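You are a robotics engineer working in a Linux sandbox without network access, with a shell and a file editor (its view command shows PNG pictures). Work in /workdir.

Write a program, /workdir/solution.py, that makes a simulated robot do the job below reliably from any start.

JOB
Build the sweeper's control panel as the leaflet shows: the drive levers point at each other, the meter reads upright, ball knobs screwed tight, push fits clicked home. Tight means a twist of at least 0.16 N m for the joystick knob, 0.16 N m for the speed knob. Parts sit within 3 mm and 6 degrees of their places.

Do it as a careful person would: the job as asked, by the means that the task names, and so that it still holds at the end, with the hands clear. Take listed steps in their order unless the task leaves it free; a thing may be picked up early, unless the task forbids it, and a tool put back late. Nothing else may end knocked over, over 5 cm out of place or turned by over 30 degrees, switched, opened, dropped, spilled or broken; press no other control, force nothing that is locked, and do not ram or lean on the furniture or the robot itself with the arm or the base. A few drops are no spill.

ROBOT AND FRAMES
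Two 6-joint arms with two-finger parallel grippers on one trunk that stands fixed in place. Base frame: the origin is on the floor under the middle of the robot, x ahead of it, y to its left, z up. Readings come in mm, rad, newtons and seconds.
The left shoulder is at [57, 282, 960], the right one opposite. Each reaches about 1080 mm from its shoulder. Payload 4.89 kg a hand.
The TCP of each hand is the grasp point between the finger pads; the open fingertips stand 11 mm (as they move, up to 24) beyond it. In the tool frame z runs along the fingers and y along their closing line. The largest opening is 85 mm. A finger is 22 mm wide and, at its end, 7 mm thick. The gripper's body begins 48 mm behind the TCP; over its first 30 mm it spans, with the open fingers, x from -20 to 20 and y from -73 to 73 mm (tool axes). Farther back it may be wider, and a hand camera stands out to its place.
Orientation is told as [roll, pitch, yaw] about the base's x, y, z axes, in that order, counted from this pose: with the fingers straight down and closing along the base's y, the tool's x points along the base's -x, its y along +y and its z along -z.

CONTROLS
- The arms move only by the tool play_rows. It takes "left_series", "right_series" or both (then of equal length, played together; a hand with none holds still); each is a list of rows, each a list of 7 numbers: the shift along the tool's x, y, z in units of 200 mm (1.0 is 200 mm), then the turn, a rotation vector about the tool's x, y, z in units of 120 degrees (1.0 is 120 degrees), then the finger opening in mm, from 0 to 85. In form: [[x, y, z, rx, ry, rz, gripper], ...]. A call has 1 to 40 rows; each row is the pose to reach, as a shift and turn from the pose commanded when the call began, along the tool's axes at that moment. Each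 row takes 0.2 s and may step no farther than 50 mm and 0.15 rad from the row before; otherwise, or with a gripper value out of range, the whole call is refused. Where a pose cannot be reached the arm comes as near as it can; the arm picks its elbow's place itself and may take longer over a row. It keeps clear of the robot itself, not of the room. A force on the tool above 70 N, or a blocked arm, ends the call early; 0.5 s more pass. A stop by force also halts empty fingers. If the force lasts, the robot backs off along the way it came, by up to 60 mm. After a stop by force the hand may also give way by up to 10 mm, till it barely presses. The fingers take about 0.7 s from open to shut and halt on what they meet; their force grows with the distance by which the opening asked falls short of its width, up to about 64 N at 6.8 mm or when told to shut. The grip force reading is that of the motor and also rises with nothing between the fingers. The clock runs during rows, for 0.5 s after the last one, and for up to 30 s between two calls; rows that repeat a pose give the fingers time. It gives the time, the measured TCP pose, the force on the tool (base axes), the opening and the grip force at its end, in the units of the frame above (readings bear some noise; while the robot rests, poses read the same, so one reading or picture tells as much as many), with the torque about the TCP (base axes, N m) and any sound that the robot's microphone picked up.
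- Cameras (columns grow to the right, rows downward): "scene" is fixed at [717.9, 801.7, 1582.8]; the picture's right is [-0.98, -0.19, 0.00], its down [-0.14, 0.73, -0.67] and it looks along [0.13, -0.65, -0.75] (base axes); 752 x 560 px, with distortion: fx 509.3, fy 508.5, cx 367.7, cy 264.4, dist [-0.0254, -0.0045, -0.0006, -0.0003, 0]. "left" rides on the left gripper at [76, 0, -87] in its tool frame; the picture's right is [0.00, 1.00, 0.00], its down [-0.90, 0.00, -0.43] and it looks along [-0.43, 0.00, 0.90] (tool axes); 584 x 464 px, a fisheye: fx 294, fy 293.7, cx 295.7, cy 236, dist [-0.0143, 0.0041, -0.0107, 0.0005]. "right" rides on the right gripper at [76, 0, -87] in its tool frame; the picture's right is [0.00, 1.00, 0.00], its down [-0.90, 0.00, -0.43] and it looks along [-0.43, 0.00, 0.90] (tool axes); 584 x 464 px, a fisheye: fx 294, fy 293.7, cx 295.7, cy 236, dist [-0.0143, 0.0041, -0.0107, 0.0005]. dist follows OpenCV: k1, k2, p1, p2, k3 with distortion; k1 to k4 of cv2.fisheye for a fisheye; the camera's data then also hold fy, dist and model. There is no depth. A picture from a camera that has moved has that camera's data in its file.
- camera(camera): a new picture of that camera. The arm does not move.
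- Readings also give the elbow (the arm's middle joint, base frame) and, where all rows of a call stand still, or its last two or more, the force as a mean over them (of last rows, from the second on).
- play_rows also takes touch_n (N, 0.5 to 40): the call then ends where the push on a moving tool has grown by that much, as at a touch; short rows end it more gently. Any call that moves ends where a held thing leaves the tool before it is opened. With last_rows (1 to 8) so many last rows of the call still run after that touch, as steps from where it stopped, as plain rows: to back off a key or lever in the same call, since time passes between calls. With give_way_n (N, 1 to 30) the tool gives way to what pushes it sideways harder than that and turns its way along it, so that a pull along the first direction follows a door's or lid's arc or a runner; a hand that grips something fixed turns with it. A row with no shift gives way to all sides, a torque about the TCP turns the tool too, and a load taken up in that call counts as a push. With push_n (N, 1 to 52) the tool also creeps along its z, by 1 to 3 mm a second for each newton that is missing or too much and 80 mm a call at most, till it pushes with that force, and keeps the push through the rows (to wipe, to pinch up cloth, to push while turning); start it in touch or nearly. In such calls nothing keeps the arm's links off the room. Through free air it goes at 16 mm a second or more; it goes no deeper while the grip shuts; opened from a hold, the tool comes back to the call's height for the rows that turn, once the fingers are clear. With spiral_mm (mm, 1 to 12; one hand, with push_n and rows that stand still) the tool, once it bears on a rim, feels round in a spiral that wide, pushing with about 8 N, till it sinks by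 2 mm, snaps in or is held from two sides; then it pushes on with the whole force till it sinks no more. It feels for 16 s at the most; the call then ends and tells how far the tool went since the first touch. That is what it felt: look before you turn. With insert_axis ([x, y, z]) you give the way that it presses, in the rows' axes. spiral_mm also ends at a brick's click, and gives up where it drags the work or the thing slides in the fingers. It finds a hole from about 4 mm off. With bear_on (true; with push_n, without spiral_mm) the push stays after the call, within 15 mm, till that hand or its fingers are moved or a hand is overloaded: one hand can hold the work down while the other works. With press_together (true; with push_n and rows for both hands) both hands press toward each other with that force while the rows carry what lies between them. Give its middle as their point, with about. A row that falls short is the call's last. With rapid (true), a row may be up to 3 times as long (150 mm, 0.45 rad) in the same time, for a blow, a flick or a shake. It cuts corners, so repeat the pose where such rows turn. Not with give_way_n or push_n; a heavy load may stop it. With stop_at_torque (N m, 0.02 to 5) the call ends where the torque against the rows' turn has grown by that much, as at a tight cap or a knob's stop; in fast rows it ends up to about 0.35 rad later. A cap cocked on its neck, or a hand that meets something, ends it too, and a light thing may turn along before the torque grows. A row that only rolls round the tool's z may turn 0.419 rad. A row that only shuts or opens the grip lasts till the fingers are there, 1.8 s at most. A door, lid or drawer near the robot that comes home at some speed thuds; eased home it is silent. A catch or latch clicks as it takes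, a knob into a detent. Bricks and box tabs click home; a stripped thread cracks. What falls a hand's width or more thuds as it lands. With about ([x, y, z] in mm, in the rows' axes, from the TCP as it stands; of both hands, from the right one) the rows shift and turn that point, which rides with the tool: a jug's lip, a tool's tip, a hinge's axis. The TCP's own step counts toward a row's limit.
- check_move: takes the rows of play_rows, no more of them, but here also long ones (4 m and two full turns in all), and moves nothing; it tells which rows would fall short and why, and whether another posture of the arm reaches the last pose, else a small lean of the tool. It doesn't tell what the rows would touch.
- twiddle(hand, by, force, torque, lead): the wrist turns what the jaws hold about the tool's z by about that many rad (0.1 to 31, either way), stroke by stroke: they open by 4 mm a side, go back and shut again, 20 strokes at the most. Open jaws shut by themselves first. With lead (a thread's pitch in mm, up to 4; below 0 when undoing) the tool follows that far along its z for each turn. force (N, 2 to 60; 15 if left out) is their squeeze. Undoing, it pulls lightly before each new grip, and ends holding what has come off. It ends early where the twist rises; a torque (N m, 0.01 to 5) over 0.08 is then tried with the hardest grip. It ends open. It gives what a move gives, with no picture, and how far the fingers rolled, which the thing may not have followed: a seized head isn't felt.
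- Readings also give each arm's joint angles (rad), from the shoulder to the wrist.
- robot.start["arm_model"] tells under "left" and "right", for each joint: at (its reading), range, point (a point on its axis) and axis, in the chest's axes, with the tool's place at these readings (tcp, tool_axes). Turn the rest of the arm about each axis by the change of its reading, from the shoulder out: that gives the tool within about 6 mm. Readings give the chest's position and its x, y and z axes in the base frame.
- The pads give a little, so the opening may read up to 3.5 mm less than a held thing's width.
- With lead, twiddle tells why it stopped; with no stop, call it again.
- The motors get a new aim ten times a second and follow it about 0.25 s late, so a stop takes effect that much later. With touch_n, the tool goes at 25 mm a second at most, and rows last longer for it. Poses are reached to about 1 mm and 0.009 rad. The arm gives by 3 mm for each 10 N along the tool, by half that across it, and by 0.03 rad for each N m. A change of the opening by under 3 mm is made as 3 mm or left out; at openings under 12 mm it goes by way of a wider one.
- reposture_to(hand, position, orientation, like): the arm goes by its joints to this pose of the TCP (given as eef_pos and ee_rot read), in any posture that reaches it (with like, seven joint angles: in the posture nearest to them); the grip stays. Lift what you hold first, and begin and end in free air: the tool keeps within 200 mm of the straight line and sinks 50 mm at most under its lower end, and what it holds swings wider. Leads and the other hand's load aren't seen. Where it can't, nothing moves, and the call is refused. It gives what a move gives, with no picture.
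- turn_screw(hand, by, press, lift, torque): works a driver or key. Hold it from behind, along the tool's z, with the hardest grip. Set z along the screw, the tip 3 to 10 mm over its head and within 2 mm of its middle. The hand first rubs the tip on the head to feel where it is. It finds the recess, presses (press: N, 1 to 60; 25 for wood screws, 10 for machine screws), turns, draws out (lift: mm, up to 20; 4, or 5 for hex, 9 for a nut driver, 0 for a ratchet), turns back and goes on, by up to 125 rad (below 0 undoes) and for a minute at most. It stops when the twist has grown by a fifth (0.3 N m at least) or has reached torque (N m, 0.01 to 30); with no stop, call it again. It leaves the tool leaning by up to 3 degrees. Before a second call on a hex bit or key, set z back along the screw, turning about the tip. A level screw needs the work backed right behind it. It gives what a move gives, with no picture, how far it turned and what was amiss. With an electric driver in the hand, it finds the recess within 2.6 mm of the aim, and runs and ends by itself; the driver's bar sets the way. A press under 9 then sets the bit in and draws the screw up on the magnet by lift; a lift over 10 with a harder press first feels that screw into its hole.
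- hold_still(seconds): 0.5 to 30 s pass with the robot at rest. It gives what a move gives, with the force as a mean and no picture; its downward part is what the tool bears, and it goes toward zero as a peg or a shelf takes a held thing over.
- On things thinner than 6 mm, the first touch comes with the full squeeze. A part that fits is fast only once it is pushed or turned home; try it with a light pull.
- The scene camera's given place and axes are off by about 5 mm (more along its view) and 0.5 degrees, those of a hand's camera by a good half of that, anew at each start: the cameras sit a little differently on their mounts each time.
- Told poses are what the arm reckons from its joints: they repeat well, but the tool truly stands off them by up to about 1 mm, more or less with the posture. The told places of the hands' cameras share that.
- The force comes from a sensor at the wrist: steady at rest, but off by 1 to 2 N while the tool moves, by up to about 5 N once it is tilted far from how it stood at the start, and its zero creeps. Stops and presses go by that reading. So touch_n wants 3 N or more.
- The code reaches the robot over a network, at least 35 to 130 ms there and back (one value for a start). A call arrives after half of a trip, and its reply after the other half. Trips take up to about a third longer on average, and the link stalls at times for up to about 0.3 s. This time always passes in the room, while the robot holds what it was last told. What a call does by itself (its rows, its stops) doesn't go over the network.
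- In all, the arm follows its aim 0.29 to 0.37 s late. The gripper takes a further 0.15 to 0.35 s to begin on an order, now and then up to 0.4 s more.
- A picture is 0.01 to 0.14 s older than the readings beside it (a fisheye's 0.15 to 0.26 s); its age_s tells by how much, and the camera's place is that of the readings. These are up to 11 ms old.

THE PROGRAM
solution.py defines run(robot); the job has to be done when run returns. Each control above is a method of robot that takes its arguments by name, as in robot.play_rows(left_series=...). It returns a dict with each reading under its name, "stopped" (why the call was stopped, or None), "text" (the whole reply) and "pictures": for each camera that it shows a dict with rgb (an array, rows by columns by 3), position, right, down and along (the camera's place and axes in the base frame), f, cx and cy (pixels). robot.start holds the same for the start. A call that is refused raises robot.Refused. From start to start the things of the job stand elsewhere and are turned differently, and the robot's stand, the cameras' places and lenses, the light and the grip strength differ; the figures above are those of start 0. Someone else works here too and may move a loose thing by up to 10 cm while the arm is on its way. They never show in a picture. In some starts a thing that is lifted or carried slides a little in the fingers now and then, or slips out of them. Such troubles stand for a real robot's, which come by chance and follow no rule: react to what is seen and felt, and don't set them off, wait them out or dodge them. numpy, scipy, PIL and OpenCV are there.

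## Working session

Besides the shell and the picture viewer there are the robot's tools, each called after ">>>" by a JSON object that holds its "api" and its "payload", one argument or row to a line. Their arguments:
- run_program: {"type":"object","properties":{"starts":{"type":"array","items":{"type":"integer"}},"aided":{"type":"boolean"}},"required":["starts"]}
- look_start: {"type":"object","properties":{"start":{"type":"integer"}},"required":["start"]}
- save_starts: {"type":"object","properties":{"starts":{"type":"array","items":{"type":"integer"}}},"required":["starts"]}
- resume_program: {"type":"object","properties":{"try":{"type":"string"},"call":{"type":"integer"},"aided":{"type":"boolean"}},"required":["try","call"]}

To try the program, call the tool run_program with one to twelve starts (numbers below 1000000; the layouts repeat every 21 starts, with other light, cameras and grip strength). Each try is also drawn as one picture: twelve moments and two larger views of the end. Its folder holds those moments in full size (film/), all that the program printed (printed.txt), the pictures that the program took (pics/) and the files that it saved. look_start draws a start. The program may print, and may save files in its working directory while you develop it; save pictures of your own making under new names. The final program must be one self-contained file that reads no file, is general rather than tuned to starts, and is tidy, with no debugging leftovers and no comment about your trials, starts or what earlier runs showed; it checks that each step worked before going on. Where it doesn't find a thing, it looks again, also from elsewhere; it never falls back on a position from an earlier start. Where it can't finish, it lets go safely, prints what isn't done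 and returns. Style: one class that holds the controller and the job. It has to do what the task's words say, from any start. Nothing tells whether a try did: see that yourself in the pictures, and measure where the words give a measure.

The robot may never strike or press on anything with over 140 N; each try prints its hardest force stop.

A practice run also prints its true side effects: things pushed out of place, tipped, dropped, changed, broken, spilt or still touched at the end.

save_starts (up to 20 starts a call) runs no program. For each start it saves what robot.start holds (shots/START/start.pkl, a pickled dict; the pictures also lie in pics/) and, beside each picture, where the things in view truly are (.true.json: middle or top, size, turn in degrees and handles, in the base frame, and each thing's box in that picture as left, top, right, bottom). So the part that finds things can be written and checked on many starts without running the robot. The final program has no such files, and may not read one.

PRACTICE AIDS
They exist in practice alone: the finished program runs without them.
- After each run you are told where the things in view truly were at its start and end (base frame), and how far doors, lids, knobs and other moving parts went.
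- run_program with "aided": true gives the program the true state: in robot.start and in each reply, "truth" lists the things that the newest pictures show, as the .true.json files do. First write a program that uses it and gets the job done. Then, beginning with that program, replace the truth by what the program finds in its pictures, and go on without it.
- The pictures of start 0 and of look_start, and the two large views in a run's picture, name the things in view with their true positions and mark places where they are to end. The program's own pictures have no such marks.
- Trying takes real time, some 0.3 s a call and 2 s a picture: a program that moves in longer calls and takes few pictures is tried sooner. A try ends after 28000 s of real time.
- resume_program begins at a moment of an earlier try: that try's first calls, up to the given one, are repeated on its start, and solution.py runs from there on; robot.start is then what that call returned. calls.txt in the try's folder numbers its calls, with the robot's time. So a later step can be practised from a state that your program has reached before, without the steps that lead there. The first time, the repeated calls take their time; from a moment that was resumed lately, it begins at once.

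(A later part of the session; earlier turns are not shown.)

```bash
cd /workdir; ls; ls dev dev/src; wc -l dev/src/*.py dev/h_*.py
```

```text
dev
pics
runs
shots
solution.py
start0
dev:
ba.py
base0.py
build.py
cal008.pkl
dv.py
geo0.py
h_dev.py
h_exp1.py
h_survey.py
kin0.py
mont.py
pp.sh
src
sum1.py
t1.py
t10.py
t11.py
t12.py
t13.py
t14.py
t2.py
t3.py
t4.py
t5.py
t6.py
t7.py
t8.py
t9.py
truth21.pkl

dev/src:
10_head.py
20_shapes.py
30_models.py
40_pictures.py
45_finding.py
50_motion.py
55_planning.py
60_seeing.py
70_job.py
   87 dev/src/10_head.py
  169 dev/src/20_shapes.py
  147 dev/src/30_models.py
  235 dev/src/40_pictures.py
   51 dev/src/45_finding.py
  149 dev/src/50_motion.py
  120 dev/src/55_planning.py
  133 dev/src/60_seeing.py
   47 dev/src/70_job.py
   29 dev/h_dev.py
   37 dev/h_exp1.py
   23 dev/h_survey.py
 1227 total
```

```bash
cd /workdir/dev; cat src/10_head.py src/20_shapes.py src/30_models.py
```

```text
"""Builds the sweeper's control panel in the order of the leaflet.

Lengths are in mm, poses are 4 x 4 matrices. A part's own frame has its origin under its foot, z up and
x along the panel's length once it is fitted. The panel's frame lies in the middle of its top, x to the
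robot's right and y away from it.
"""
from functools import lru_cache
from itertools import product
from types import SimpleNamespace as Record

import cv2
import numpy as np
from scipy.ndimage import gaussian_filter1d
from scipy.optimize import least_squares
from scipy.spatial import ConvexHull
from scipy.spatial.transform import Rotation

HANDS = ("left", "right")
SIDE = dict(left=1, right=-1)
UP = np.array([0.0, 0.0, 1.0])
FINGERS_DOWN = np.diag([-1.0, 1.0, -1.0])
BENCH_Z = 750.0
PANEL_Z = 790.0
PICK_SLACK = 16.0
DROP_SLACK = 9.0


# ---------------------------------------------------------------- geometry

def unit(v):
    v = np.asarray(v, float)
    return v / np.maximum(np.linalg.norm(v, axis=-1, keepdims=True), 1e-12)


def turn(rotvec):
    return Rotation.from_rotvec(rotvec).as_matrix()


def rotvec_of(R):
    return Rotation.from_matrix(R[:3, :3]).as_rotvec()


def frame(p=(0, 0, 0), R=np.eye(3)):
    T = np.eye(4)
    T[:3, :3], T[:3, 3] = R, p
    return T


def upright(x, y, z, yaw=0.0):
    return frame((x, y, z), turn(UP * yaw))


def inverse(T):
    return frame(-T[:3, :3].T @ T[:3, 3], T[:3, :3].T)


def carry(T, points):
    return np.asarray(points, float) @ T[:3, :3].T + T[:3, 3]


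def shifted(T, shift):
    return frame(T[:3, 3] + shift, T[:3, :3])


def yaw_of(T):
    return np.arctan2(T[1, 0], T[0, 0])


def tilt_of(T):
    return np.degrees(np.arccos(np.clip(T[2, 2], -1, 1)))


def gap(A, B):
    """Distance (mm) and angle (degrees) between two poses."""
    return np.linalg.norm(A[:3, 3] - B[:3, 3]), np.degrees(np.linalg.norm(rotvec_of(inverse(A) @ B)))


def tool_at(p, yaw=0.0, pitch=0.0, roll=0.0):
    """A tool pose; the angles (degrees) are counted from fingers down, pitch leaning them away from the camera."""
    return frame(p, Rotation.from_euler("yxz", [-pitch, roll, yaw], degrees=True).as_matrix() @ FINGERS_DOWN)


def backed(T, distance):
    """A tool pose drawn back along its fingers."""
    return shifted(T, -distance * T[:3, 2])


# ---------------------------------------------------------------- shapes, as lists of convex solids

def solid(points, colour):
    hull = ConvexHull(points)
    _, first, face = np.unique(np.round(hull.equations, 3) + 0.0, axis=0, return_index=True, return_inverse=True)
    face = face.ravel()
    edges = [(np.delete(hull.simplices[i], k), (face[i], face[j]))
             for i, row in enumerate(hull.neighbors) for k, j in enumerate(row) if i < j and face[i] != face[j]]
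    points = np.asarray(points, float)
    return Record(points=points[hull.vertices], planes=hull.equations[first], colour=colour,
                  ends=points[np.array([e[0] for e in edges])], sides=np.array([e[1] for e in edges]))


def ring(radius, centre, axis=UP, sides=24):
    first = unit(np.cross([0.0, 1.0, 0.0], axis))
    angle = np.arange(sides)[:, None] * 2 * np.pi / sides
    radius = radius / (1 - (np.pi / sides) ** 2 / 3)
    return centre + radius * (np.cos(angle) * first + np.sin(angle) * np.cross(axis, first))


def lathe(colour, *profile, at=(0, 0)):
    """A convex body of revolution from pairs of height and radius."""
    return solid(np.vstack([ring(r, np.array([*at, z], float)) for z, r in profile]), colour)


def drum(colour, radius, low, high, at=(0, 0)):
    return lathe(colour, (low, radius), (high, radius), at=at)


def block(colour, length, width, low, high, at=(0, 0)):
    return solid([[at[0] + a * length / 2, at[1] + b * width / 2, z]
                  for a in (-1, 1) for b in (-1, 1) for z in (low, high)], colour)


def ball(colour, radius, middle):
    heights = middle - radius * np.cos(np.linspace(np.arccos(middle / radius), np.pi - 0.1, 13))
    return lathe(colour, *[(z, 1.004 * np.sqrt(radius ** 2 - (z - middle) ** 2)) for z in heights])


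def tube(stations):
    """A black tube in the x-z plane through stations of x, z, heading (degrees from upright) and radius."""
    rings = [ring(r, np.array([x, 0.0, z]), np.array([np.sin(np.radians(a)), 0.0, np.cos(np.radians(a))]), 12)
             for x, z, a, r in stations]
    return [solid(np.vstack(pair), "black") for pair in zip(rings, rings[1:])]


def bend(x, z, size, radius, first):
    return [(x - size * np.cos(np.radians(a)), z + size * np.sin(np.radians(a)), a, radius)
            for a in first + np.array([0, 30, 60, 90])]


def hoop(span, height, size, radius):
    half = span / 2
    return tube([(-half, 0, 0, radius), *bend(size - half, height - size, size, radius, 0),
                 *bend(half - size, height - size, size, radius, 90), (half, 0, 180, radius)])


def square_ring(colour, length, width, wall_x, wall_y, low, high, at=(0, 0)):
    return [piece for s in (-1, 1) for piece in (
        block(colour, wall_x, width, low, high, (at[0] + s * (length - wall_x) / 2, at[1])),
        block(colour, length, wall_y, low, high, (at[0], at[1] + s * (width - wall_y) / 2)))]


def shape(*solids):
    starts = np.cumsum([0] + [len(s.planes) for s in solids])
    points, ends = np.vstack([s.points for s in solids]), np.vstack([s.ends for s in solids])
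    middle = (points.min(0) + points.max(0)) / 2
    chance = np.random.default_rng(0)
    inside = [chance.dirichlet(np.full(len(s.points), 2 / len(s.points)), 400 // len(solids)) @ s.points for s in solids]
    skin = np.vstack([np.linspace(a, b, int(np.linalg.norm(b - a) / 8) + 2) for a, b in ends])
    return Record(solids=solids, points=points, ends=ends, samples=np.vstack(inside), floor=-np.inf,
                  skin=skin[np.unique(np.round(skin / 7), axis=0, return_index=True)[1]],
                  planes=np.vstack([s.planes for s in solids]), starts=starts[:-1],
                  sides=np.vstack([s.sides + start for s, start in zip(solids, starts)]),
                  owner=np.concatenate([np.full(len(s.ends), i) for i, s in enumerate(solids)]),
                  colours=np.array([s.colour for s in solids] + [""]),
                  middle=middle, low=points.min(0), high=points.max(0))


def sunk(body, depth):
    """A shape whose lower end is hidden."""
    return Record(**{**vars(body), "floor": depth})


def group(members):
    """One shape made of several (shape, pose) pairs."""
    return shape(*[solid(carry(T, piece.points), piece.colour) for body, T in members for piece in body.solids])


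def first_hit(body, eye, rays):
    """For each ray the solid that it meets first (-1 for none), and how far away."""
    slope = (rays @ body.planes[:, :3].T).astype(np.float32)
    slope[np.abs(slope) < 1e-9] = 1e-9
    where = -(body.planes[:, :3] @ eye + body.planes[:, 3]).astype(np.float32) / slope
    enter = np.maximum.reduceat(np.where(slope < 0, where, -np.inf), body.starts, axis=1)
    leave = np.minimum.reduceat(np.where(slope > 0, where, np.inf), body.starts, axis=1)
    enter[(enter > leave) | (enter < 0)] = np.inf
    nearest = enter.min(1)
    return np.where(np.isfinite(nearest), enter.argmin(1), -1), nearest


def distance_to(body, points):
    """How far the points are from a shape, at the least; below zero inside it."""
    heights = points @ body.planes[:, :3].T + body.planes[:, 3]
    return np.maximum.reduceat(heights, body.starts, axis=1).min(1)


def fingertip(opening):
    """How far the fingertips stand beyond the TCP."""
    return np.sqrt(57.1 ** 2 - (opening / 2 - 4.9) ** 2) - 32.3


def gripper_hulls(opening):
    """Point sets in the tool's frame whose hulls cover the gripper as its camera sees it."""
    tip, half = fingertip(opening), opening / 2

    def slab(x, low, high, z, side):
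        return [[a * x, side * y, z] for a in (-1, 1) for y in (low, high)]

    hulls = [np.array(slab(16, -30, 30, -48, 1) + slab(38, -30, 30, -84, 1))]
    for s in (-1, 1):
        hulls.append(np.array(slab(11, half, half + 7.5, tip, s) + slab(11, half, half + 15, tip - 38, s)))
        hulls.append(np.array(slab(14, half + 3, half + 33, tip - 38, s) + slab(20, half + 1, half + 33, tip - 52, s)
                              + slab(20, 8 + half / 4, 68, tip - 78, s)))
    return hulls




def chain(start, end, radius, last_radius=None):
    """Spheres (x, y, z, radius) along a line."""
    count = int(np.linalg.norm(np.subtract(end, start)) / (1.2 * radius)) + 2
    return np.linspace([*start, radius], [*end, last_radius or radius], count)


@lru_cache
def gripper_spheres(opening):
    """Spheres in the tool's frame that fill the gripper and its camera; the finger pads come second."""
    tip, half, swing = fingertip(opening), opening / 2, 0.8 * (1 - opening / 85)
    joint = 30.6 + 31.7 * np.cos(swing - 0.12), -83 + 31.7 * np.sin(swing - 0.12)
    body = [chain((0, 0, -88), (0, 0, -200), 39), chain((80, -12, -102), (80, 12, -102), 30),
            chain((45, 0, -115), (55, 0, -115), 22), chain((-38, -10, -102), (-38, 10, -102), 22)]
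    pads = []
    for s in (-1, 1):
        pads += [chain((x, s * (half + 3.7), tip - 6), (x, s * (half + 6), tip - 33), 3.7, 6) for x in (-7.3, 0, 7.3)]
        for x in (-6, 6):
            corners = [(x, s * (half + 10), tip - 32), (x, s * (half + 25), tip - 51), (x, s * joint[0], joint[1]),
                       (x, s * 30, -83)]
            body += [chain(a, b, 8) for a, b in zip(corners, corners[1:])]
            body.append(chain((2 * x, s * (half + 8), tip - 45), (2 * x, s * 13, -77), 7))
    return np.vstack(body), np.vstack(pads)


def clearance(spheres, things):
    """The least room between spheres and (shape, pose) pairs, counted up to 30 mm."""
    least = min(30.0, (spheres[:, 2] - spheres[:, 3]).min() - BENCH_Z)
    for body, T in things:
        local = (spheres[:, :3] - T[:3, 3]) @ T[:3, :3]
        outside = np.maximum(body.low - local, local - body.high).clip(0)
        bound = np.linalg.norm(outside, axis=1) - spheres[:, 3]
        near = bound < max(least, 0)
        if near.any():
            least = min(least, np.maximum(distance_to(body, local[near]) - spheres[near, 3],
                                          np.where(outside[near].any(1), bound[near], -np.inf)).min())
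    return least


def placed(T, spheres):
    return np.column_stack([carry(T, spheres[:, :3]), spheres[:, 3]])
# ---------------------------------------------------------------- the things of the job

# For each colour the least and the most of its tints, and their slack.
COLOURS = {name: np.array(bounds, np.float32) for name, bounds in dict(
    black=((-4, -0.025, -0.025), (-1.05, 0.025, 0.025), (0.3, 0.04, 0.04)),
    bore=((-4, -0.03, -0.03), (-2.3, 0.03, 0.03), (0.3, 0.05, 0.05)),
    hole=((-4, -0.02, -0.02), (-0.7, 0.04, 0.04), (0.3, 0.05, 0.05)),
    grey=((-0.3, -0.01, -0.01), (0.3, 0.01, 0.01), (0.4, 0.025, 0.025)),
    label=((0.3, -0.01, -0.01), (0.9, 0.01, 0.01), (0.15, 0.03, 0.03)),
    steel=((-0.8, -0.01, -0.01), (-0.25, 0.015, 0.02), (0.2, 0.03, 0.03)),
    metal=((-0.8, -0.015, -0.015), (0.9, 0.015, 0.02), (0.3, 0.025, 0.025)),
    slate=((-0.75, -0.025, -0.035), (-0.2, 0, -0.008), (0.25, 0.02, 0.02)),
    white=((-0.1, -0.012, -0.012), (0.8, 0.015, 0.015), (0.3, 0.025, 0.025)),
    display=((0.1, -0.05, -0.01), (1.0, 0, 0.03), (0.3, 0.03, 0.03)),
    green=((-1.5, -0.6, 0.02), (0.6, -0.1, 0.4), (0.4, 0.04, 0.06)),
    blue=((-1.5, -0.25, -0.5), (0.4, 0, -0.09), (0.4, 0.06, 0.04)),
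    red=((-1.8, 0.22, -0.08), (0.3, 0.8, 0.04), (0.4, 0.06, 0.04)),
    orange=((-1.4, 0.18, 0.09), (0.4, 0.45, 0.26), (0.4, 0.05, 0.03)),
    yellow=((-1.2, 0, 0.19), (0.6, 0.13, 0.55), (0.4, 0.05, 0.05)),
    wood=((-0.9, 0.045, 0.045), (0.4, 0.11, 0.13), (0.4, 0.025, 0.025))).items()}
UNSEEN = ("mirror",)

SHAPES = dict(
    light=shape(block("black", 22, 38, 0, 22), block("black", 26.2, 44, 22, 31.2), block("green", 18.8, 34.4, 31.2, 35.3)),
    meter=shape(drum("black", 25.8, 0, 24), drum("black", 29.1, 24, 33.2), block("display", 38.6, 22.2, 33.2, 33.5),
                block("red", 8, 4, 33.2, 33.4, (0, 22))),
    horn=shape(drum("black", 10.7, 0, 18), drum("mirror", 14, 18, 27), drum("blue", 10.4, 27, 31.2)),
    lock=shape(drum("mirror", 11.8, 0, 22), drum("mirror", 15.5, 22, 30.8), drum("metal", 15.5, 30.8, 31),
               block("hole", 7.6, 2.6, 31, 31.1)),
    outlet=shape(drum("black", 13.8, 0, 8), drum("mirror", 13.9, 8, 22), drum("black", 17.2, 22, 30),
                 drum("bore", 10.6, 30, 30.1)),
    key=shape(block("mirror", 7, 2, 0, 15), block("orange", 22, 6.5, 15, 41)),
    cover=shape(drum("black", 9.5, 0, 9), drum("slate", 15, 9, 19)),
    boot=shape(lathe("black", (0, 26.9), (7.2, 26.9), (11, 19)), lathe("black", (11, 19), (16.3, 22.8), (20, 14.5)),
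               lathe("black", (20, 14.5), (24.8, 17.8), (29.5, 11)), lathe("black", (29.5, 11), (37.6, 8.6))),
    seal=shape(*square_ring("black", 41.8, 57.6, 7.3, 9.3, 0, 10.5)),
    speed=shape(ball("white", 14.7, 12.5)),
    joystick=shape(ball("black", 16.8, 15.2)),
    brake=shape(block("red", 25, 14.5, 0, 20), block("red", 43.5, 14.5, 20, 33.3)),
    broom=shape(drum("yellow", 10, 0, 14), drum("yellow", 15.7, 14, 23.5)),
    lever=shape(block("black", 16, 16, 0, 36), *tube([(0, 36, 0, 10.2), *bend(32, 90.4, 32, 10.2, 0), (130, 122.4, 90, 10.2)]),
                lathe("black", (134, 7.4), (143, 13), (150.5, 14.7), (158.5, 13), (166.4, 7.4), at=(114.4, 0))),
    rest=shape(*hoop(104, 99.7, 30.5, 9.2)),
    bar=shape(*hoop(270, 118.7, 31.6, 10.2)))

HOLES = [(-240, 75, 26.4), (-170, 85, 11.3), (100, 85, 11.3), (-170, -85, 11.3), (100, -85, 11.3), (148, -85, 10),
         (252, -85, 10), (-105, -42, 14.4), (-35, -42, 12.4), (35, -42, 11.4)]
PANEL_TOP = shape(block("grey", 570, 240, -40, 0), block("label", 160, 40, 0, 0.05, (-35, 45)),
                  block("hole", 23.4, 39, 0, 0.05, (-245, -5)), *[drum("hole", r, 0, 0.05, (x, y)) for x, y, r in HOLES])
PANEL_BOX = shape(PANEL_TOP.solids[0])
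PANEL_STEMS = shape(*[block("steel", 26, 38.5, 0, 7, (x, 0)) for x in (-170, 100)],
                    lathe("steel", (0, 13), (3, 13), (8, 6), at=(200, -10)), drum("steel", 5, 8, 84, (200, -10)),
                    drum("steel", 4, 84, 98, (200, -10)), drum("steel", 3.8, 0, 38, (165, 85)),
                    drum("steel", 3, 38, 52, (165, 85)), drum("steel", 3.2, 0, 30, (240, 85)),
                    block("steel", 14, 3.5, 0, 45, (-245, -90)))



def holds(point, widths, depth, floor=-np.inf, pitches=(0, 4, 8, 12, 16, 20), rolls=(0,), cost=0.0):
    """Ways to grip a part at a point, as tool poses in its frame.

    widths tells the part's width for each yaw of the tool. The fingertips go up to depth beyond the point, but
    not below the floor.
    """
    found = []
    for (yaw, width), pitch, roll in product(widths.items(), {*pitches, *(-p for p in pitches)}, rolls):
        lean = np.radians(pitch)
        beyond = min(depth, (point[2] - floor - 11 * abs(np.sin(lean))) / np.cos(lean))
        if beyond > 1.5:
            found.append(Record(pose=backed(tool_at(point, yaw, pitch, roll), fingertip(width) - beyond), width=width,
                                point=point,
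                                cost=cost + abs(pitch) * (1 if pitch > 0 else 1.3) + abs(roll) / 3))
    return found


def all_round(width):
    return dict.fromkeys(range(0, 360, 15), width)


def across(width, yaw=0):
    return {yaw: width, yaw + 180: width}


def kind(name, level, grips, fold=0, foot=0.0, hidden=0.0):
    """A kind of part.

    level is the height of its outline as seen from above, fold in how many ways it fits (0 for any), foot how
    high over the bench it is supplied, and hidden how much of it is then out of sight.
    """
    return Record(name=name, body=SHAPES[name], level=level, holds=grips, fold=fold, foot=foot, hidden=hidden)


STEEP = (0, 5, 10, 15, 20, 25, 30, 35, 40, 45)
KINDS = {k.name: k for k in [
    kind("light", 33, holds((0, 0, 30), across(26, 90), 9, 23.3) + holds((0, 0, 30), across(44), 9, 23.3, cost=3), 2),
    kind("meter", 33, holds((0, 0, 32), all_round(58), 10, 25.5), 1),
    kind("horn", 31, holds((0, 0, 26), all_round(28), 9, 19.3)),
    kind("lock", 31, holds((0, 0, 30), all_round(31), 9, 23.5), 2),
    kind("outlet", 28, holds((0, 0, 29), all_round(34), 9, 23.3)),
    kind("key", 32, holds((0, 0, 31), across(6.5), 12, 18, STEEP), 2, 4, 15),
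    kind("cover", 17, holds((0, 0, 18), all_round(30), 9, 10.3)),
    kind("boot", 10, holds((0, 0, 36), all_round(21), 6, 30.5, STEEP)),
    kind("seal", 8, holds((0, 0, 9), across(42, 90), 9, 1.3) + holds((0, 0, 9), across(57.5), 9, 1.3, cost=3), 2),
    kind("speed", 12.5, holds((0, 0, 12.5), all_round(29), 8, 1.5, (0, 2, 4, 6, 8, 12))),
    kind("joystick", 15, holds((0, 0, 15), all_round(33.5), 9, 1.5, (0, 2, 4, 6, 8, 12))),
    kind("brake", 30, holds((0, 0, 26), across(14.5), 12, 5, STEEP)
         + holds((0, 0, 27), across(43.5, 90), 9, 5, STEEP, cost=12), 2),
    kind("broom", 21, holds((0, 0, 19), all_round(31), 10, 3, STEEP[:6])),
    kind("lever", 120, holds((0, 0, 84), all_round(20), 14, 40, STEEP + (55, 65))
         + holds((1, 0, 98), across(20), 16, 40, STEEP, (-10, 0, 10), 4)
         + holds((6, 0, 109), across(20), 16, 40, STEEP, (-20, -10, 0, 10, 20), 10), 1, 2.3, 38),
    kind("rest", 97, holds((0, 0, 99.7), across(18), 16, pitches=(0, 10, 20), rolls=range(-70, 71, 5)), 2, 6, 35),
    kind("bar", 118, [hold for x in (0, -25, 25, -50, 50, -75, 75) for depth in (16, 10) for hold in
                      holds((x, 0, 118.7), across(20), depth, pitches=(0, 10, 20), rolls=range(-70, 71, 5),
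                            cost=abs(x) / 5 + 16 - depth)], 2, 6, 28)]}

# What stands in each rack, and the rack itself.
SAGGED = frame(R=turn([0, np.radians(2), 0]))
RACKS = dict(
    left=Record(members=[("lever", upright(0, 0, 2.3) @ SAGGED), ("lever", upright(0, 60, 2.3) @ SAGGED),
                    ("rest", upright(70.5, 120, 6))], body=shape(block("wood", 200, 174, 0, 40, (70, 60))), level=122),
    right=Record(members=[("bar", upright(0, 0, 6)), ("bar", upright(0, 70, 6))],
           body=shape(block("wood", 320, 130, 0, 32, (0, 35))), level=124))
KEY_BLOCK = shape(block("wood", 50, 50, 0, 18))


def step(name, kind_name, x, y, z, depth, yaw=0.0):
    """A part's place on the panel; depth is the way from its first touch to its seat."""
    return Record(name=name, kind=KINDS[kind_name], place=upright(x, y, z, np.radians(yaw)), depth=depth)


LEAFLET = [
    step("light switch", "light", -245, -5, -22, 22), step("meter", "meter", -240, 75, -24, 24),
    step("horn button", "horn", 35, -42, -18, 18), step("key switch", "lock", -35, -42, -22, 22),
    step("power outlet", "outlet", -105, -42, -22, 22), step("ignition key", "key", -35, -42, -6, 15),
    step("outlet cover", "cover", -105, -42, -1, 9), step("joystick boot", "boot", 200, -10, 0, 98),
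    step("left seal", "seal", -170, 0, 0, 7), step("right seal", "seal", 100, 0, 0, 7),
    step("speed knob", "speed", 165, 85, 38, 14), step("joystick knob", "joystick", 200, -10, 84, 14),
    step("brake handle", "brake", -245, -90, 28, 17), step("broom knob", "broom", 240, 85, 17, 13),
    step("right drive lever", "lever", 100, 0, -25, 32, 180), step("left drive lever", "lever", -170, 0, -25, 32),
    step("hand rest", "rest", 200, -85, -30, 30), step("back grab bar", "bar", -35, 85, -30, 30),
    step("front grab bar", "bar", -35, -85, -30, 30)]

# Viewpoints, as x, y toward the hand's side, z, yaw and pitch.
RACK_LOOKS = dict(left=[[(980, 440, 1020, 0, 20), (850, 430, 990)], [(900, 300, 1050, 20, 25), (880, 580, 1050, -15, 25)]],
                  right=[[(980, 230, 1000, 0, 30), (940, 430, 960, 0, 10)], [(900, 100, 1030, 0, 35), (900, 350, 1050, 0, 30)]])
BENCH_LOOKS = dict(left=[(740, 400, 920)], right=[(820, 500, 920), (740, 380, 920)])
```

```bash
cd /workdir/dev; cat src/40_pictures.py src/45_finding.py
```

```text
# ---------------------------------------------------------------- pictures

def in_pixels(view, points):
    """Projects points of the base frame through the fisheye lens."""
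    c = (np.asarray(points, float) - view.pose[:3, 3]) @ view.pose[:3, :3]
    radial = np.hypot(c[..., 0], c[..., 1]) + 1e-9
    angle = np.minimum(np.arctan2(radial, c[..., 2]), 1.35)
    a2, k = angle * angle, view.dist
    scale = angle * (1 + a2 * (k[0] + a2 * (k[1] + a2 * (k[2] + a2 * k[3])))) / radial
    return c[..., :2] * scale[..., None] * view.focal + view.centre


def sample(image, pixels):
    """The image's values at these pixels, in their arrangement."""
    flat = np.asarray(pixels, np.float32).reshape(-1, 2)
    grid = np.resize(flat, (len(flat) // 512 + 1, 512, 2))
    values = cv2.remap(image, grid, None, cv2.INTER_LINEAR).reshape(-1, *image.shape[2:])
    return values[:len(flat)].reshape(*np.shape(pixels)[:-1], *image.shape[2:])


def draw_hull(mask, view, points):
    """Marks where a convex body lies in a picture."""
    corners = points[cv2.convexHull(in_pixels(view, points).astype(np.float32), returnPoints=False).ravel()]
    between = corners[:, None] + (np.roll(corners, -1, 0) - corners)[:, None] * np.linspace(0, 0.8, 5)[:, None]
    cv2.fillPoly(mask, [np.round(in_pixels(view, between).reshape(-1, 2) * 8).astype(np.int32)], 1, shift=3)


def hidden_by(view, things, counts=lambda colour, points: True):
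    """The picture's blind places: its rim, the gripper and what counts of these (shape, pose) pairs."""
    mask = np.zeros(view.blind.shape, np.uint8)
    for body, T in things:
        for piece in body.solids:
            points = carry(T, piece.points)
            if unit(points.mean(0) - view.pose[:3, 3]) @ view.pose[:3, 2] > 0.3 and counts(piece.colour, points):
                draw_hull(mask, view, points)
    return np.maximum(view.blind, cv2.dilate(mask, np.ones((5, 5), np.uint8)))


def shown(blind, pixels):
    return sample(1.0 - blind.astype(np.float32), pixels) > 0.99


def tints(rgb):
    """Log brightness, red over green and green over blue of white-balanced colours."""
    total = rgb.sum(-1)
    return np.stack([np.log(total / 3 + 0.03), (rgb[..., 0] - rgb[..., 1]) / (total + 0.2),
                     (rgb[..., 1] - rgb[..., 2]) / (total + 0.2)], -1)


def make_view(picture, tool, opening, mount, white):
    """A picture with its camera's corrected pose, its blind places and its balanced colours."""
    told = frame(picture["position"], np.column_stack([picture["right"], picture["down"], picture["along"]]))
    view = Record(told=told, pose=told @ mount_error(mount), tool=tool, dist=picture["dist"], raw=picture["rgb"],
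                  focal=np.array([picture["f"], picture["fy"]]), centre=np.array([picture["cx"], picture["cy"]]))
    rows, columns = np.indices(view.raw.shape[:2])
    blind = (np.hypot(columns - view.centre[0], rows - view.centre[1]) > 0.985 * view.focal[0]).astype(np.uint8)
    blind[:3], blind[-3:], blind[:, :3], blind[:, -3:] = 1, 1, 1, 1
    for hull in gripper_hulls(opening):
        draw_hull(blind, view, carry(tool, hull))
    view.blind = cv2.dilate(blind, np.ones((7, 7), np.uint8))
    balance(view, white)
    return view


def mount_error(mount):
    return frame(mount[:3], turn(mount[3:] / 200))


def balance(view, white):
    view.rgb = (view.raw / white).astype(np.float32)
    view.tint = tints(cv2.GaussianBlur(view.rgb, (0, 0), 0.9))
    view.likeness = {}


def unlikeness(tint, colour):
    """How far tints lie outside a colour's range, in units of its slack."""
    low, high, slack = COLOURS[colour]
    return np.linalg.norm((tint - np.clip(tint, low, high)) / slack, axis=-1)


def likeness(view, colour):
    if colour not in view.likeness:
        view.likeness[colour] = (1 / (1 + unlikeness(view.tint, colour) ** 2)).astype(np.float32)
    return view.likeness[colour]


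def outline(view, body, T, blind, spacing=3.0):
    """Points on the edges of a shape that the camera sees between two colours, in the shape's frame."""
    eye = carry(inverse(T), view.pose[:3, 3])
    facing = body.planes[:, :3] @ eye + body.planes[:, 3] > 0
    edges = np.flatnonzero(facing[body.sides[:, 0]] != facing[body.sides[:, 1]])
    start, run = body.ends[edges, 0], body.ends[edges, 1] - body.ends[edges, 0]
    pixel = np.linalg.norm(start + run / 2 - eye, axis=1) / view.focal[0]
    sight = unit(start + run / 2 - eye)
    length = np.cumsum(np.linalg.norm(np.cross(run, sight), axis=1) / pixel)
    marks = np.arange(spacing / 2, length[-1] if len(edges) else 0, spacing)
    index = np.searchsorted(length, marks)
    before = np.r_[0, length][index]
    points = start[index] + run[index] * ((marks - before) / (length[index] - before))[:, None]
    keep = shown(blind, in_pixels(view, carry(T, points))) & (points[:, 2] > body.floor) if len(points) else []
    points, index = points[keep], index[keep]
    sides = body.sides[edges[index]]
    out = unit(np.cross(run[index], points - eye))
    out *= np.sign((out * (body.planes[sides[:, 0], :3] + body.planes[sides[:, 1], :3])).sum(1))[:, None]
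    nudge, depth = out * pixel[index, None], np.linalg.norm(points - eye, axis=1)
    colour = body.colours[body.owner[edges[index]]]
    inner, inner_depth = first_hit(body, eye, unit(points - 0.8 * nudge - eye))
    outer, outer_depth = first_hit(body, eye, unit(points + 1.5 * nudge - eye))
    keep = ((body.colours[inner] == colour) & (body.colours[outer] != colour) & (outer_depth > depth - 3)
            & ~np.isin(colour, UNSEEN))
    return Record(points=points[keep], along=unit(run[index][keep]), out=out[keep], colour=colour[keep])


def edge_normals(view, edge, T):
    at = in_pixels(view, carry(T, edge.points))
    along = unit(in_pixels(view, carry(T, edge.points + 0.3 * edge.along)) - at)
    normal = along[:, ::-1] * [1, -1]
    normal *= np.sign((normal * (in_pixels(view, carry(T, edge.points + 0.3 * edge.out)) - at)).sum(1))[:, None]
    return at, along, normal


def find_edges(view, edge, T, reach):
    """Looks across each outline point for the edge where its colour ends; gives pixels, normals and which were found."""
    at, along, normal = edge_normals(view, edge, T)
    steps = np.arange(-reach - 2.5, reach + 2.6, 0.5)
    across = at[:, None] + steps[:, None] * normal[:, None]
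    profile = sum(sample(view.rgb, across + k * along[:, None]) for k in (-1.2, 0, 1.2)) / 3
    smooth = gaussian_filter1d(profile, 1.5, axis=1)
    strength = np.linalg.norm(gaussian_filter1d(profile, 1.5, axis=1, order=1), axis=2)
    tint, away = tints(smooth), np.zeros(strength.shape)
    for colour in set(edge.colour):
        away[edge.colour == colour] = unlikeness(tint[edge.colour == colour], colour)
    inside, outside = away[:, :-8], away[:, 8:]
    before, here, after = strength[:, 3:-5], strength[:, 4:-4], strength[:, 5:-3]
    steps = steps[4:-4]
    merit = (np.minimum(here / smooth.mean(2)[:, 4:-4].clip(0.15), 0.25) * np.clip(outside - inside + 0.15, 0, 1)
             / (1 + 0.25 * inside ** 2) / (1 + (steps / (reach + 1)) ** 2) * (here >= before) * (here > after))
    pick = np.arange(len(at)), merit.argmax(1)
    curve = np.minimum(before[pick] - 2 * here[pick] + after[pick], -1e-9)
    offset = steps[pick[1]] + np.clip(0.25 * (before[pick] - after[pick]) / curve, -0.5, 0.5)
    return at + offset[:, None] * normal, normal, merit[pick] > 0.006


def nudged(T, change, pivot):
    """A pose after a shift (mm) and a turn (degrees) about a pivot, both along the base's axes."""
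    R = turn(np.radians(change[3:]))
    return frame(pivot + change[:3] + R @ (T[:3, 3] - pivot), R @ T[:3, :3])


def fit_edges(views, body, place, count, reaches, blinds, spacing):
    """Finds the values for which a shape's outline lies on the pictures' edges.

    place(values) gives the shape's pose and sets the views' poses; each value's standard deviation is 1. The
    result tells the pose, how many outline points are in view and what share of them lie on an edge.
    """
    values = np.zeros(count)
    result = Record(pose=place(values), values=values, seen=0, support=0.0, spread=np.eye(count))
    for reach in reaches:
        edges = [outline(view, body, result.pose, blind, spacing) for view, blind in zip(views, blinds)]
        found = [(view, edge.points, *find_edges(view, edge, result.pose, reach))
                 for view, edge in zip(views, edges) if len(edge.points)]
        if not found:
            break

        def misfit(trial):
            T = place(trial)
            return np.concatenate([((in_pixels(view, carry(T, points[ok])) - target[ok]) * normal[ok]).sum(1)
                                   for view, points, target, normal, ok in found])

        error = misfit(values)
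        slope = np.column_stack([(misfit(values + d) - error) * 100 for d in np.eye(count) / 100])
        for width in (reach, reach / 2, reach / 3, 0.7):
            weight = 0.4 / (1 + (error / width) ** 2) ** 2
            spread = np.linalg.inv(slope.T @ (slope * weight[:, None]) + np.eye(count))
            values = values - spread @ (slope.T @ (weight * error) + values)
            error = misfit(values)
        seen = sum(len(edge.points) for edge in edges)
        result = Record(pose=place(values), values=values, seen=seen, spread=spread,
                        support=np.exp(-0.5 * (error / 0.9) ** 2).sum() / seen)
    return result


def fit_pose(views, body, T, freedom, reaches=(6, 3, 2), blinds=None, pivot=None, spacing=3.0):
    """Moves a shape from T onto its edges; the columns of freedom are the likely changes (see nudged)."""
    pivot = carry(T, body.middle) if pivot is None else pivot
    return fit_edges(views, body, lambda values: nudged(T, freedom @ values, pivot), freedom.shape[1], reaches,
                     blinds or [view.blind for view in views], spacing)


def fit_mount(views, T):
    """Finds the panel's pose, and with it how the camera truly sits on the hand."""
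    def place(values):
        for view in views:
            view.pose = view.told @ mount_error(2 * values[3:])
        return nudged(T, freedoms(10, 10, yaw=3) @ values[:3], T[:3, 3])

    blinds = [hidden_by(view, [(PANEL_STEMS, T)]) for view in views]
    fit = fit_edges(views, PANEL_TOP, place, 9, (10, 6, 3, 2), blinds, 5.0)
    return fit, 2 * fit.values[3:]


def freedoms(x=0, y=0, z=0, tip=0, yaw=0):
    spread = np.diag([x, y, z, tip, tip, yaw]).astype(float)
    return spread[:, spread.any(0)]




def flat_grid(z, low, high, step):
    """Points of a level plane between two corners; rows run along y."""
    x, y = np.meshgrid(np.arange(low[0], high[0], step), np.arange(low[1], high[1], step), indexing="ij")
    return np.stack([x, y, np.full(x.shape, z)], -1)


def spot_panel(view):
    """The panel's rough pose, from the pattern of its dark holes."""
    step = 2.5
    grid = flat_grid(PANEL_Z, (450, -500), (1200, 500), step)
    pixels = in_pixels(view, grid)
    seen, light = shown(view.blind, pixels).astype(np.float32), sample(view.tint[..., 0], pixels)
    wide, narrow = (cv2.GaussianBlur(light * seen, (0, 0), size / step)
                    / (cv2.GaussianBlur(seen, (0, 0), size / step) + 1e-3) for size in (18, 5))
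    spots, best = np.clip(wide - narrow, -0.3, 0.3) * seen, (-np.inf, None)
    for yaw in np.radians(np.arange(-135, -45, 1.0)):
        holes = carry(upright(0, 0, 0, yaw), [(x, y, 0) for x, y, _ in HOLES])[:, :2] / step
        score = sum(np.roll(spots, -np.round(hole).astype(int), (0, 1)) for hole in holes)
        if score.max() > best[0]:
            best = score.max(), upright(*grid.reshape(-1, 3)[score.argmax()], yaw)
    return best[1]


def panel_colour(view, T):
    """The colour that the grey panel has in a picture."""
    pixels = in_pixels(view, carry(T, flat_grid(0, (-270, -110), (270, 110), 8).reshape(-1, 3)))
    return np.median(sample(view.raw, pixels)[shown(view.blind, pixels)], axis=0)


def templates(body, yaw, step):
    """For each colour of a shape as seen from above a kernel that rewards it inside and blames it round about."""
    reach = step * np.ceil(np.hypot(*np.abs(body.points[:, :2]).max(0)) / step + 5)
    grid = flat_grid(0, (-reach, -reach), (reach + 1, reach + 1), step)
    local, eye = carry(upright(0, 0, 0, -yaw), grid), UP * 1e4
    near = ((local[..., :2] >= body.low[:2]) & (local[..., :2] <= body.high[:2])).all(-1)
    hit = np.full(near.shape, -1)
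    hit[near] = first_hit(body, eye, unit(local[near] - eye))[0]
    kernels = {}
    for colour in set(body.colours[hit[hit >= 0]]) - set(UNSEEN):
        inside = (body.colours[hit] == colour).astype(np.uint8)
        if inside.sum() * step ** 2 > 60:
            around = cv2.dilate(inside, np.ones((9, 9), np.uint8)) - cv2.dilate(inside, np.ones((3, 3), np.uint8))
            kernels[colour] = (inside / inside.sum() - 0.7 * around / around.sum()).astype(np.float32)
    return kernels


def candidates(views, body, foot, level, yaws, low, high, count):
    """The likeliest poses of an upright shape between two corners; level is the height of its outline."""
    step = 2.0
    grid = flat_grid(foot + level, low, high, step)
    pixels = [in_pixels(view, grid) for view in views]
    seen = [shown(view.blind, where) for view, where in zip(views, pixels)]
    maps = {colour: sum(sample(likeness(view, colour), where) * ok for view, where, ok in zip(views, pixels, seen))
            / (sum(seen) + 0.05).astype(np.float32) for colour in set(body.colours[:-1]) - set(UNSEEN)}
    scores = np.array([np.mean([cv2.filter2D(maps[colour], -1, kernel, borderType=cv2.BORDER_CONSTANT)
                                for colour, kernel in templates(body, yaw, step).items()], axis=0) for yaw in yaws])
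    best, found = scores.max(0), []
    while len(found) < count and best.max() > 0.12:
        i, j = np.unravel_index(best.argmax(), best.shape)
        found.append(upright(*grid[i, j, :2], foot, yaws[scores[:, i, j].argmax()]))
        local = carry(inverse(found[-1]), grid)[..., :2]
        best[(np.abs(local) < np.minimum((body.high - body.low)[:2] / 2 + 6, 30)).all(-1)] = 0
    return found


def agreement(views, body, T, blinds=None):
    """How well a shape's colours match those of the pictures, from 0 to 1."""
    totals = {}
    for view, blind in zip(views, blinds or [view.blind for view in views]):
        eye = carry(inverse(T), view.pose[:3, 3])
        rays = unit(body.samples - eye)
        hit, depth = first_hit(body, eye, rays)
        pixels = in_pixels(view, carry(T, body.samples))
        ok = shown(blind, pixels) & (body.samples[:, 2] > body.floor)
        for colour in set(body.colours[hit[ok & (hit >= 0)]]) - set(UNSEEN):
            totals.setdefault(colour, []).extend(sample(likeness(view, colour), pixels[ok & (body.colours[hit] == colour)]))
    means = [np.mean(values) for values in totals.values() if len(values) > 5]
    return float(np.mean(means)) if means else 0.0
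```

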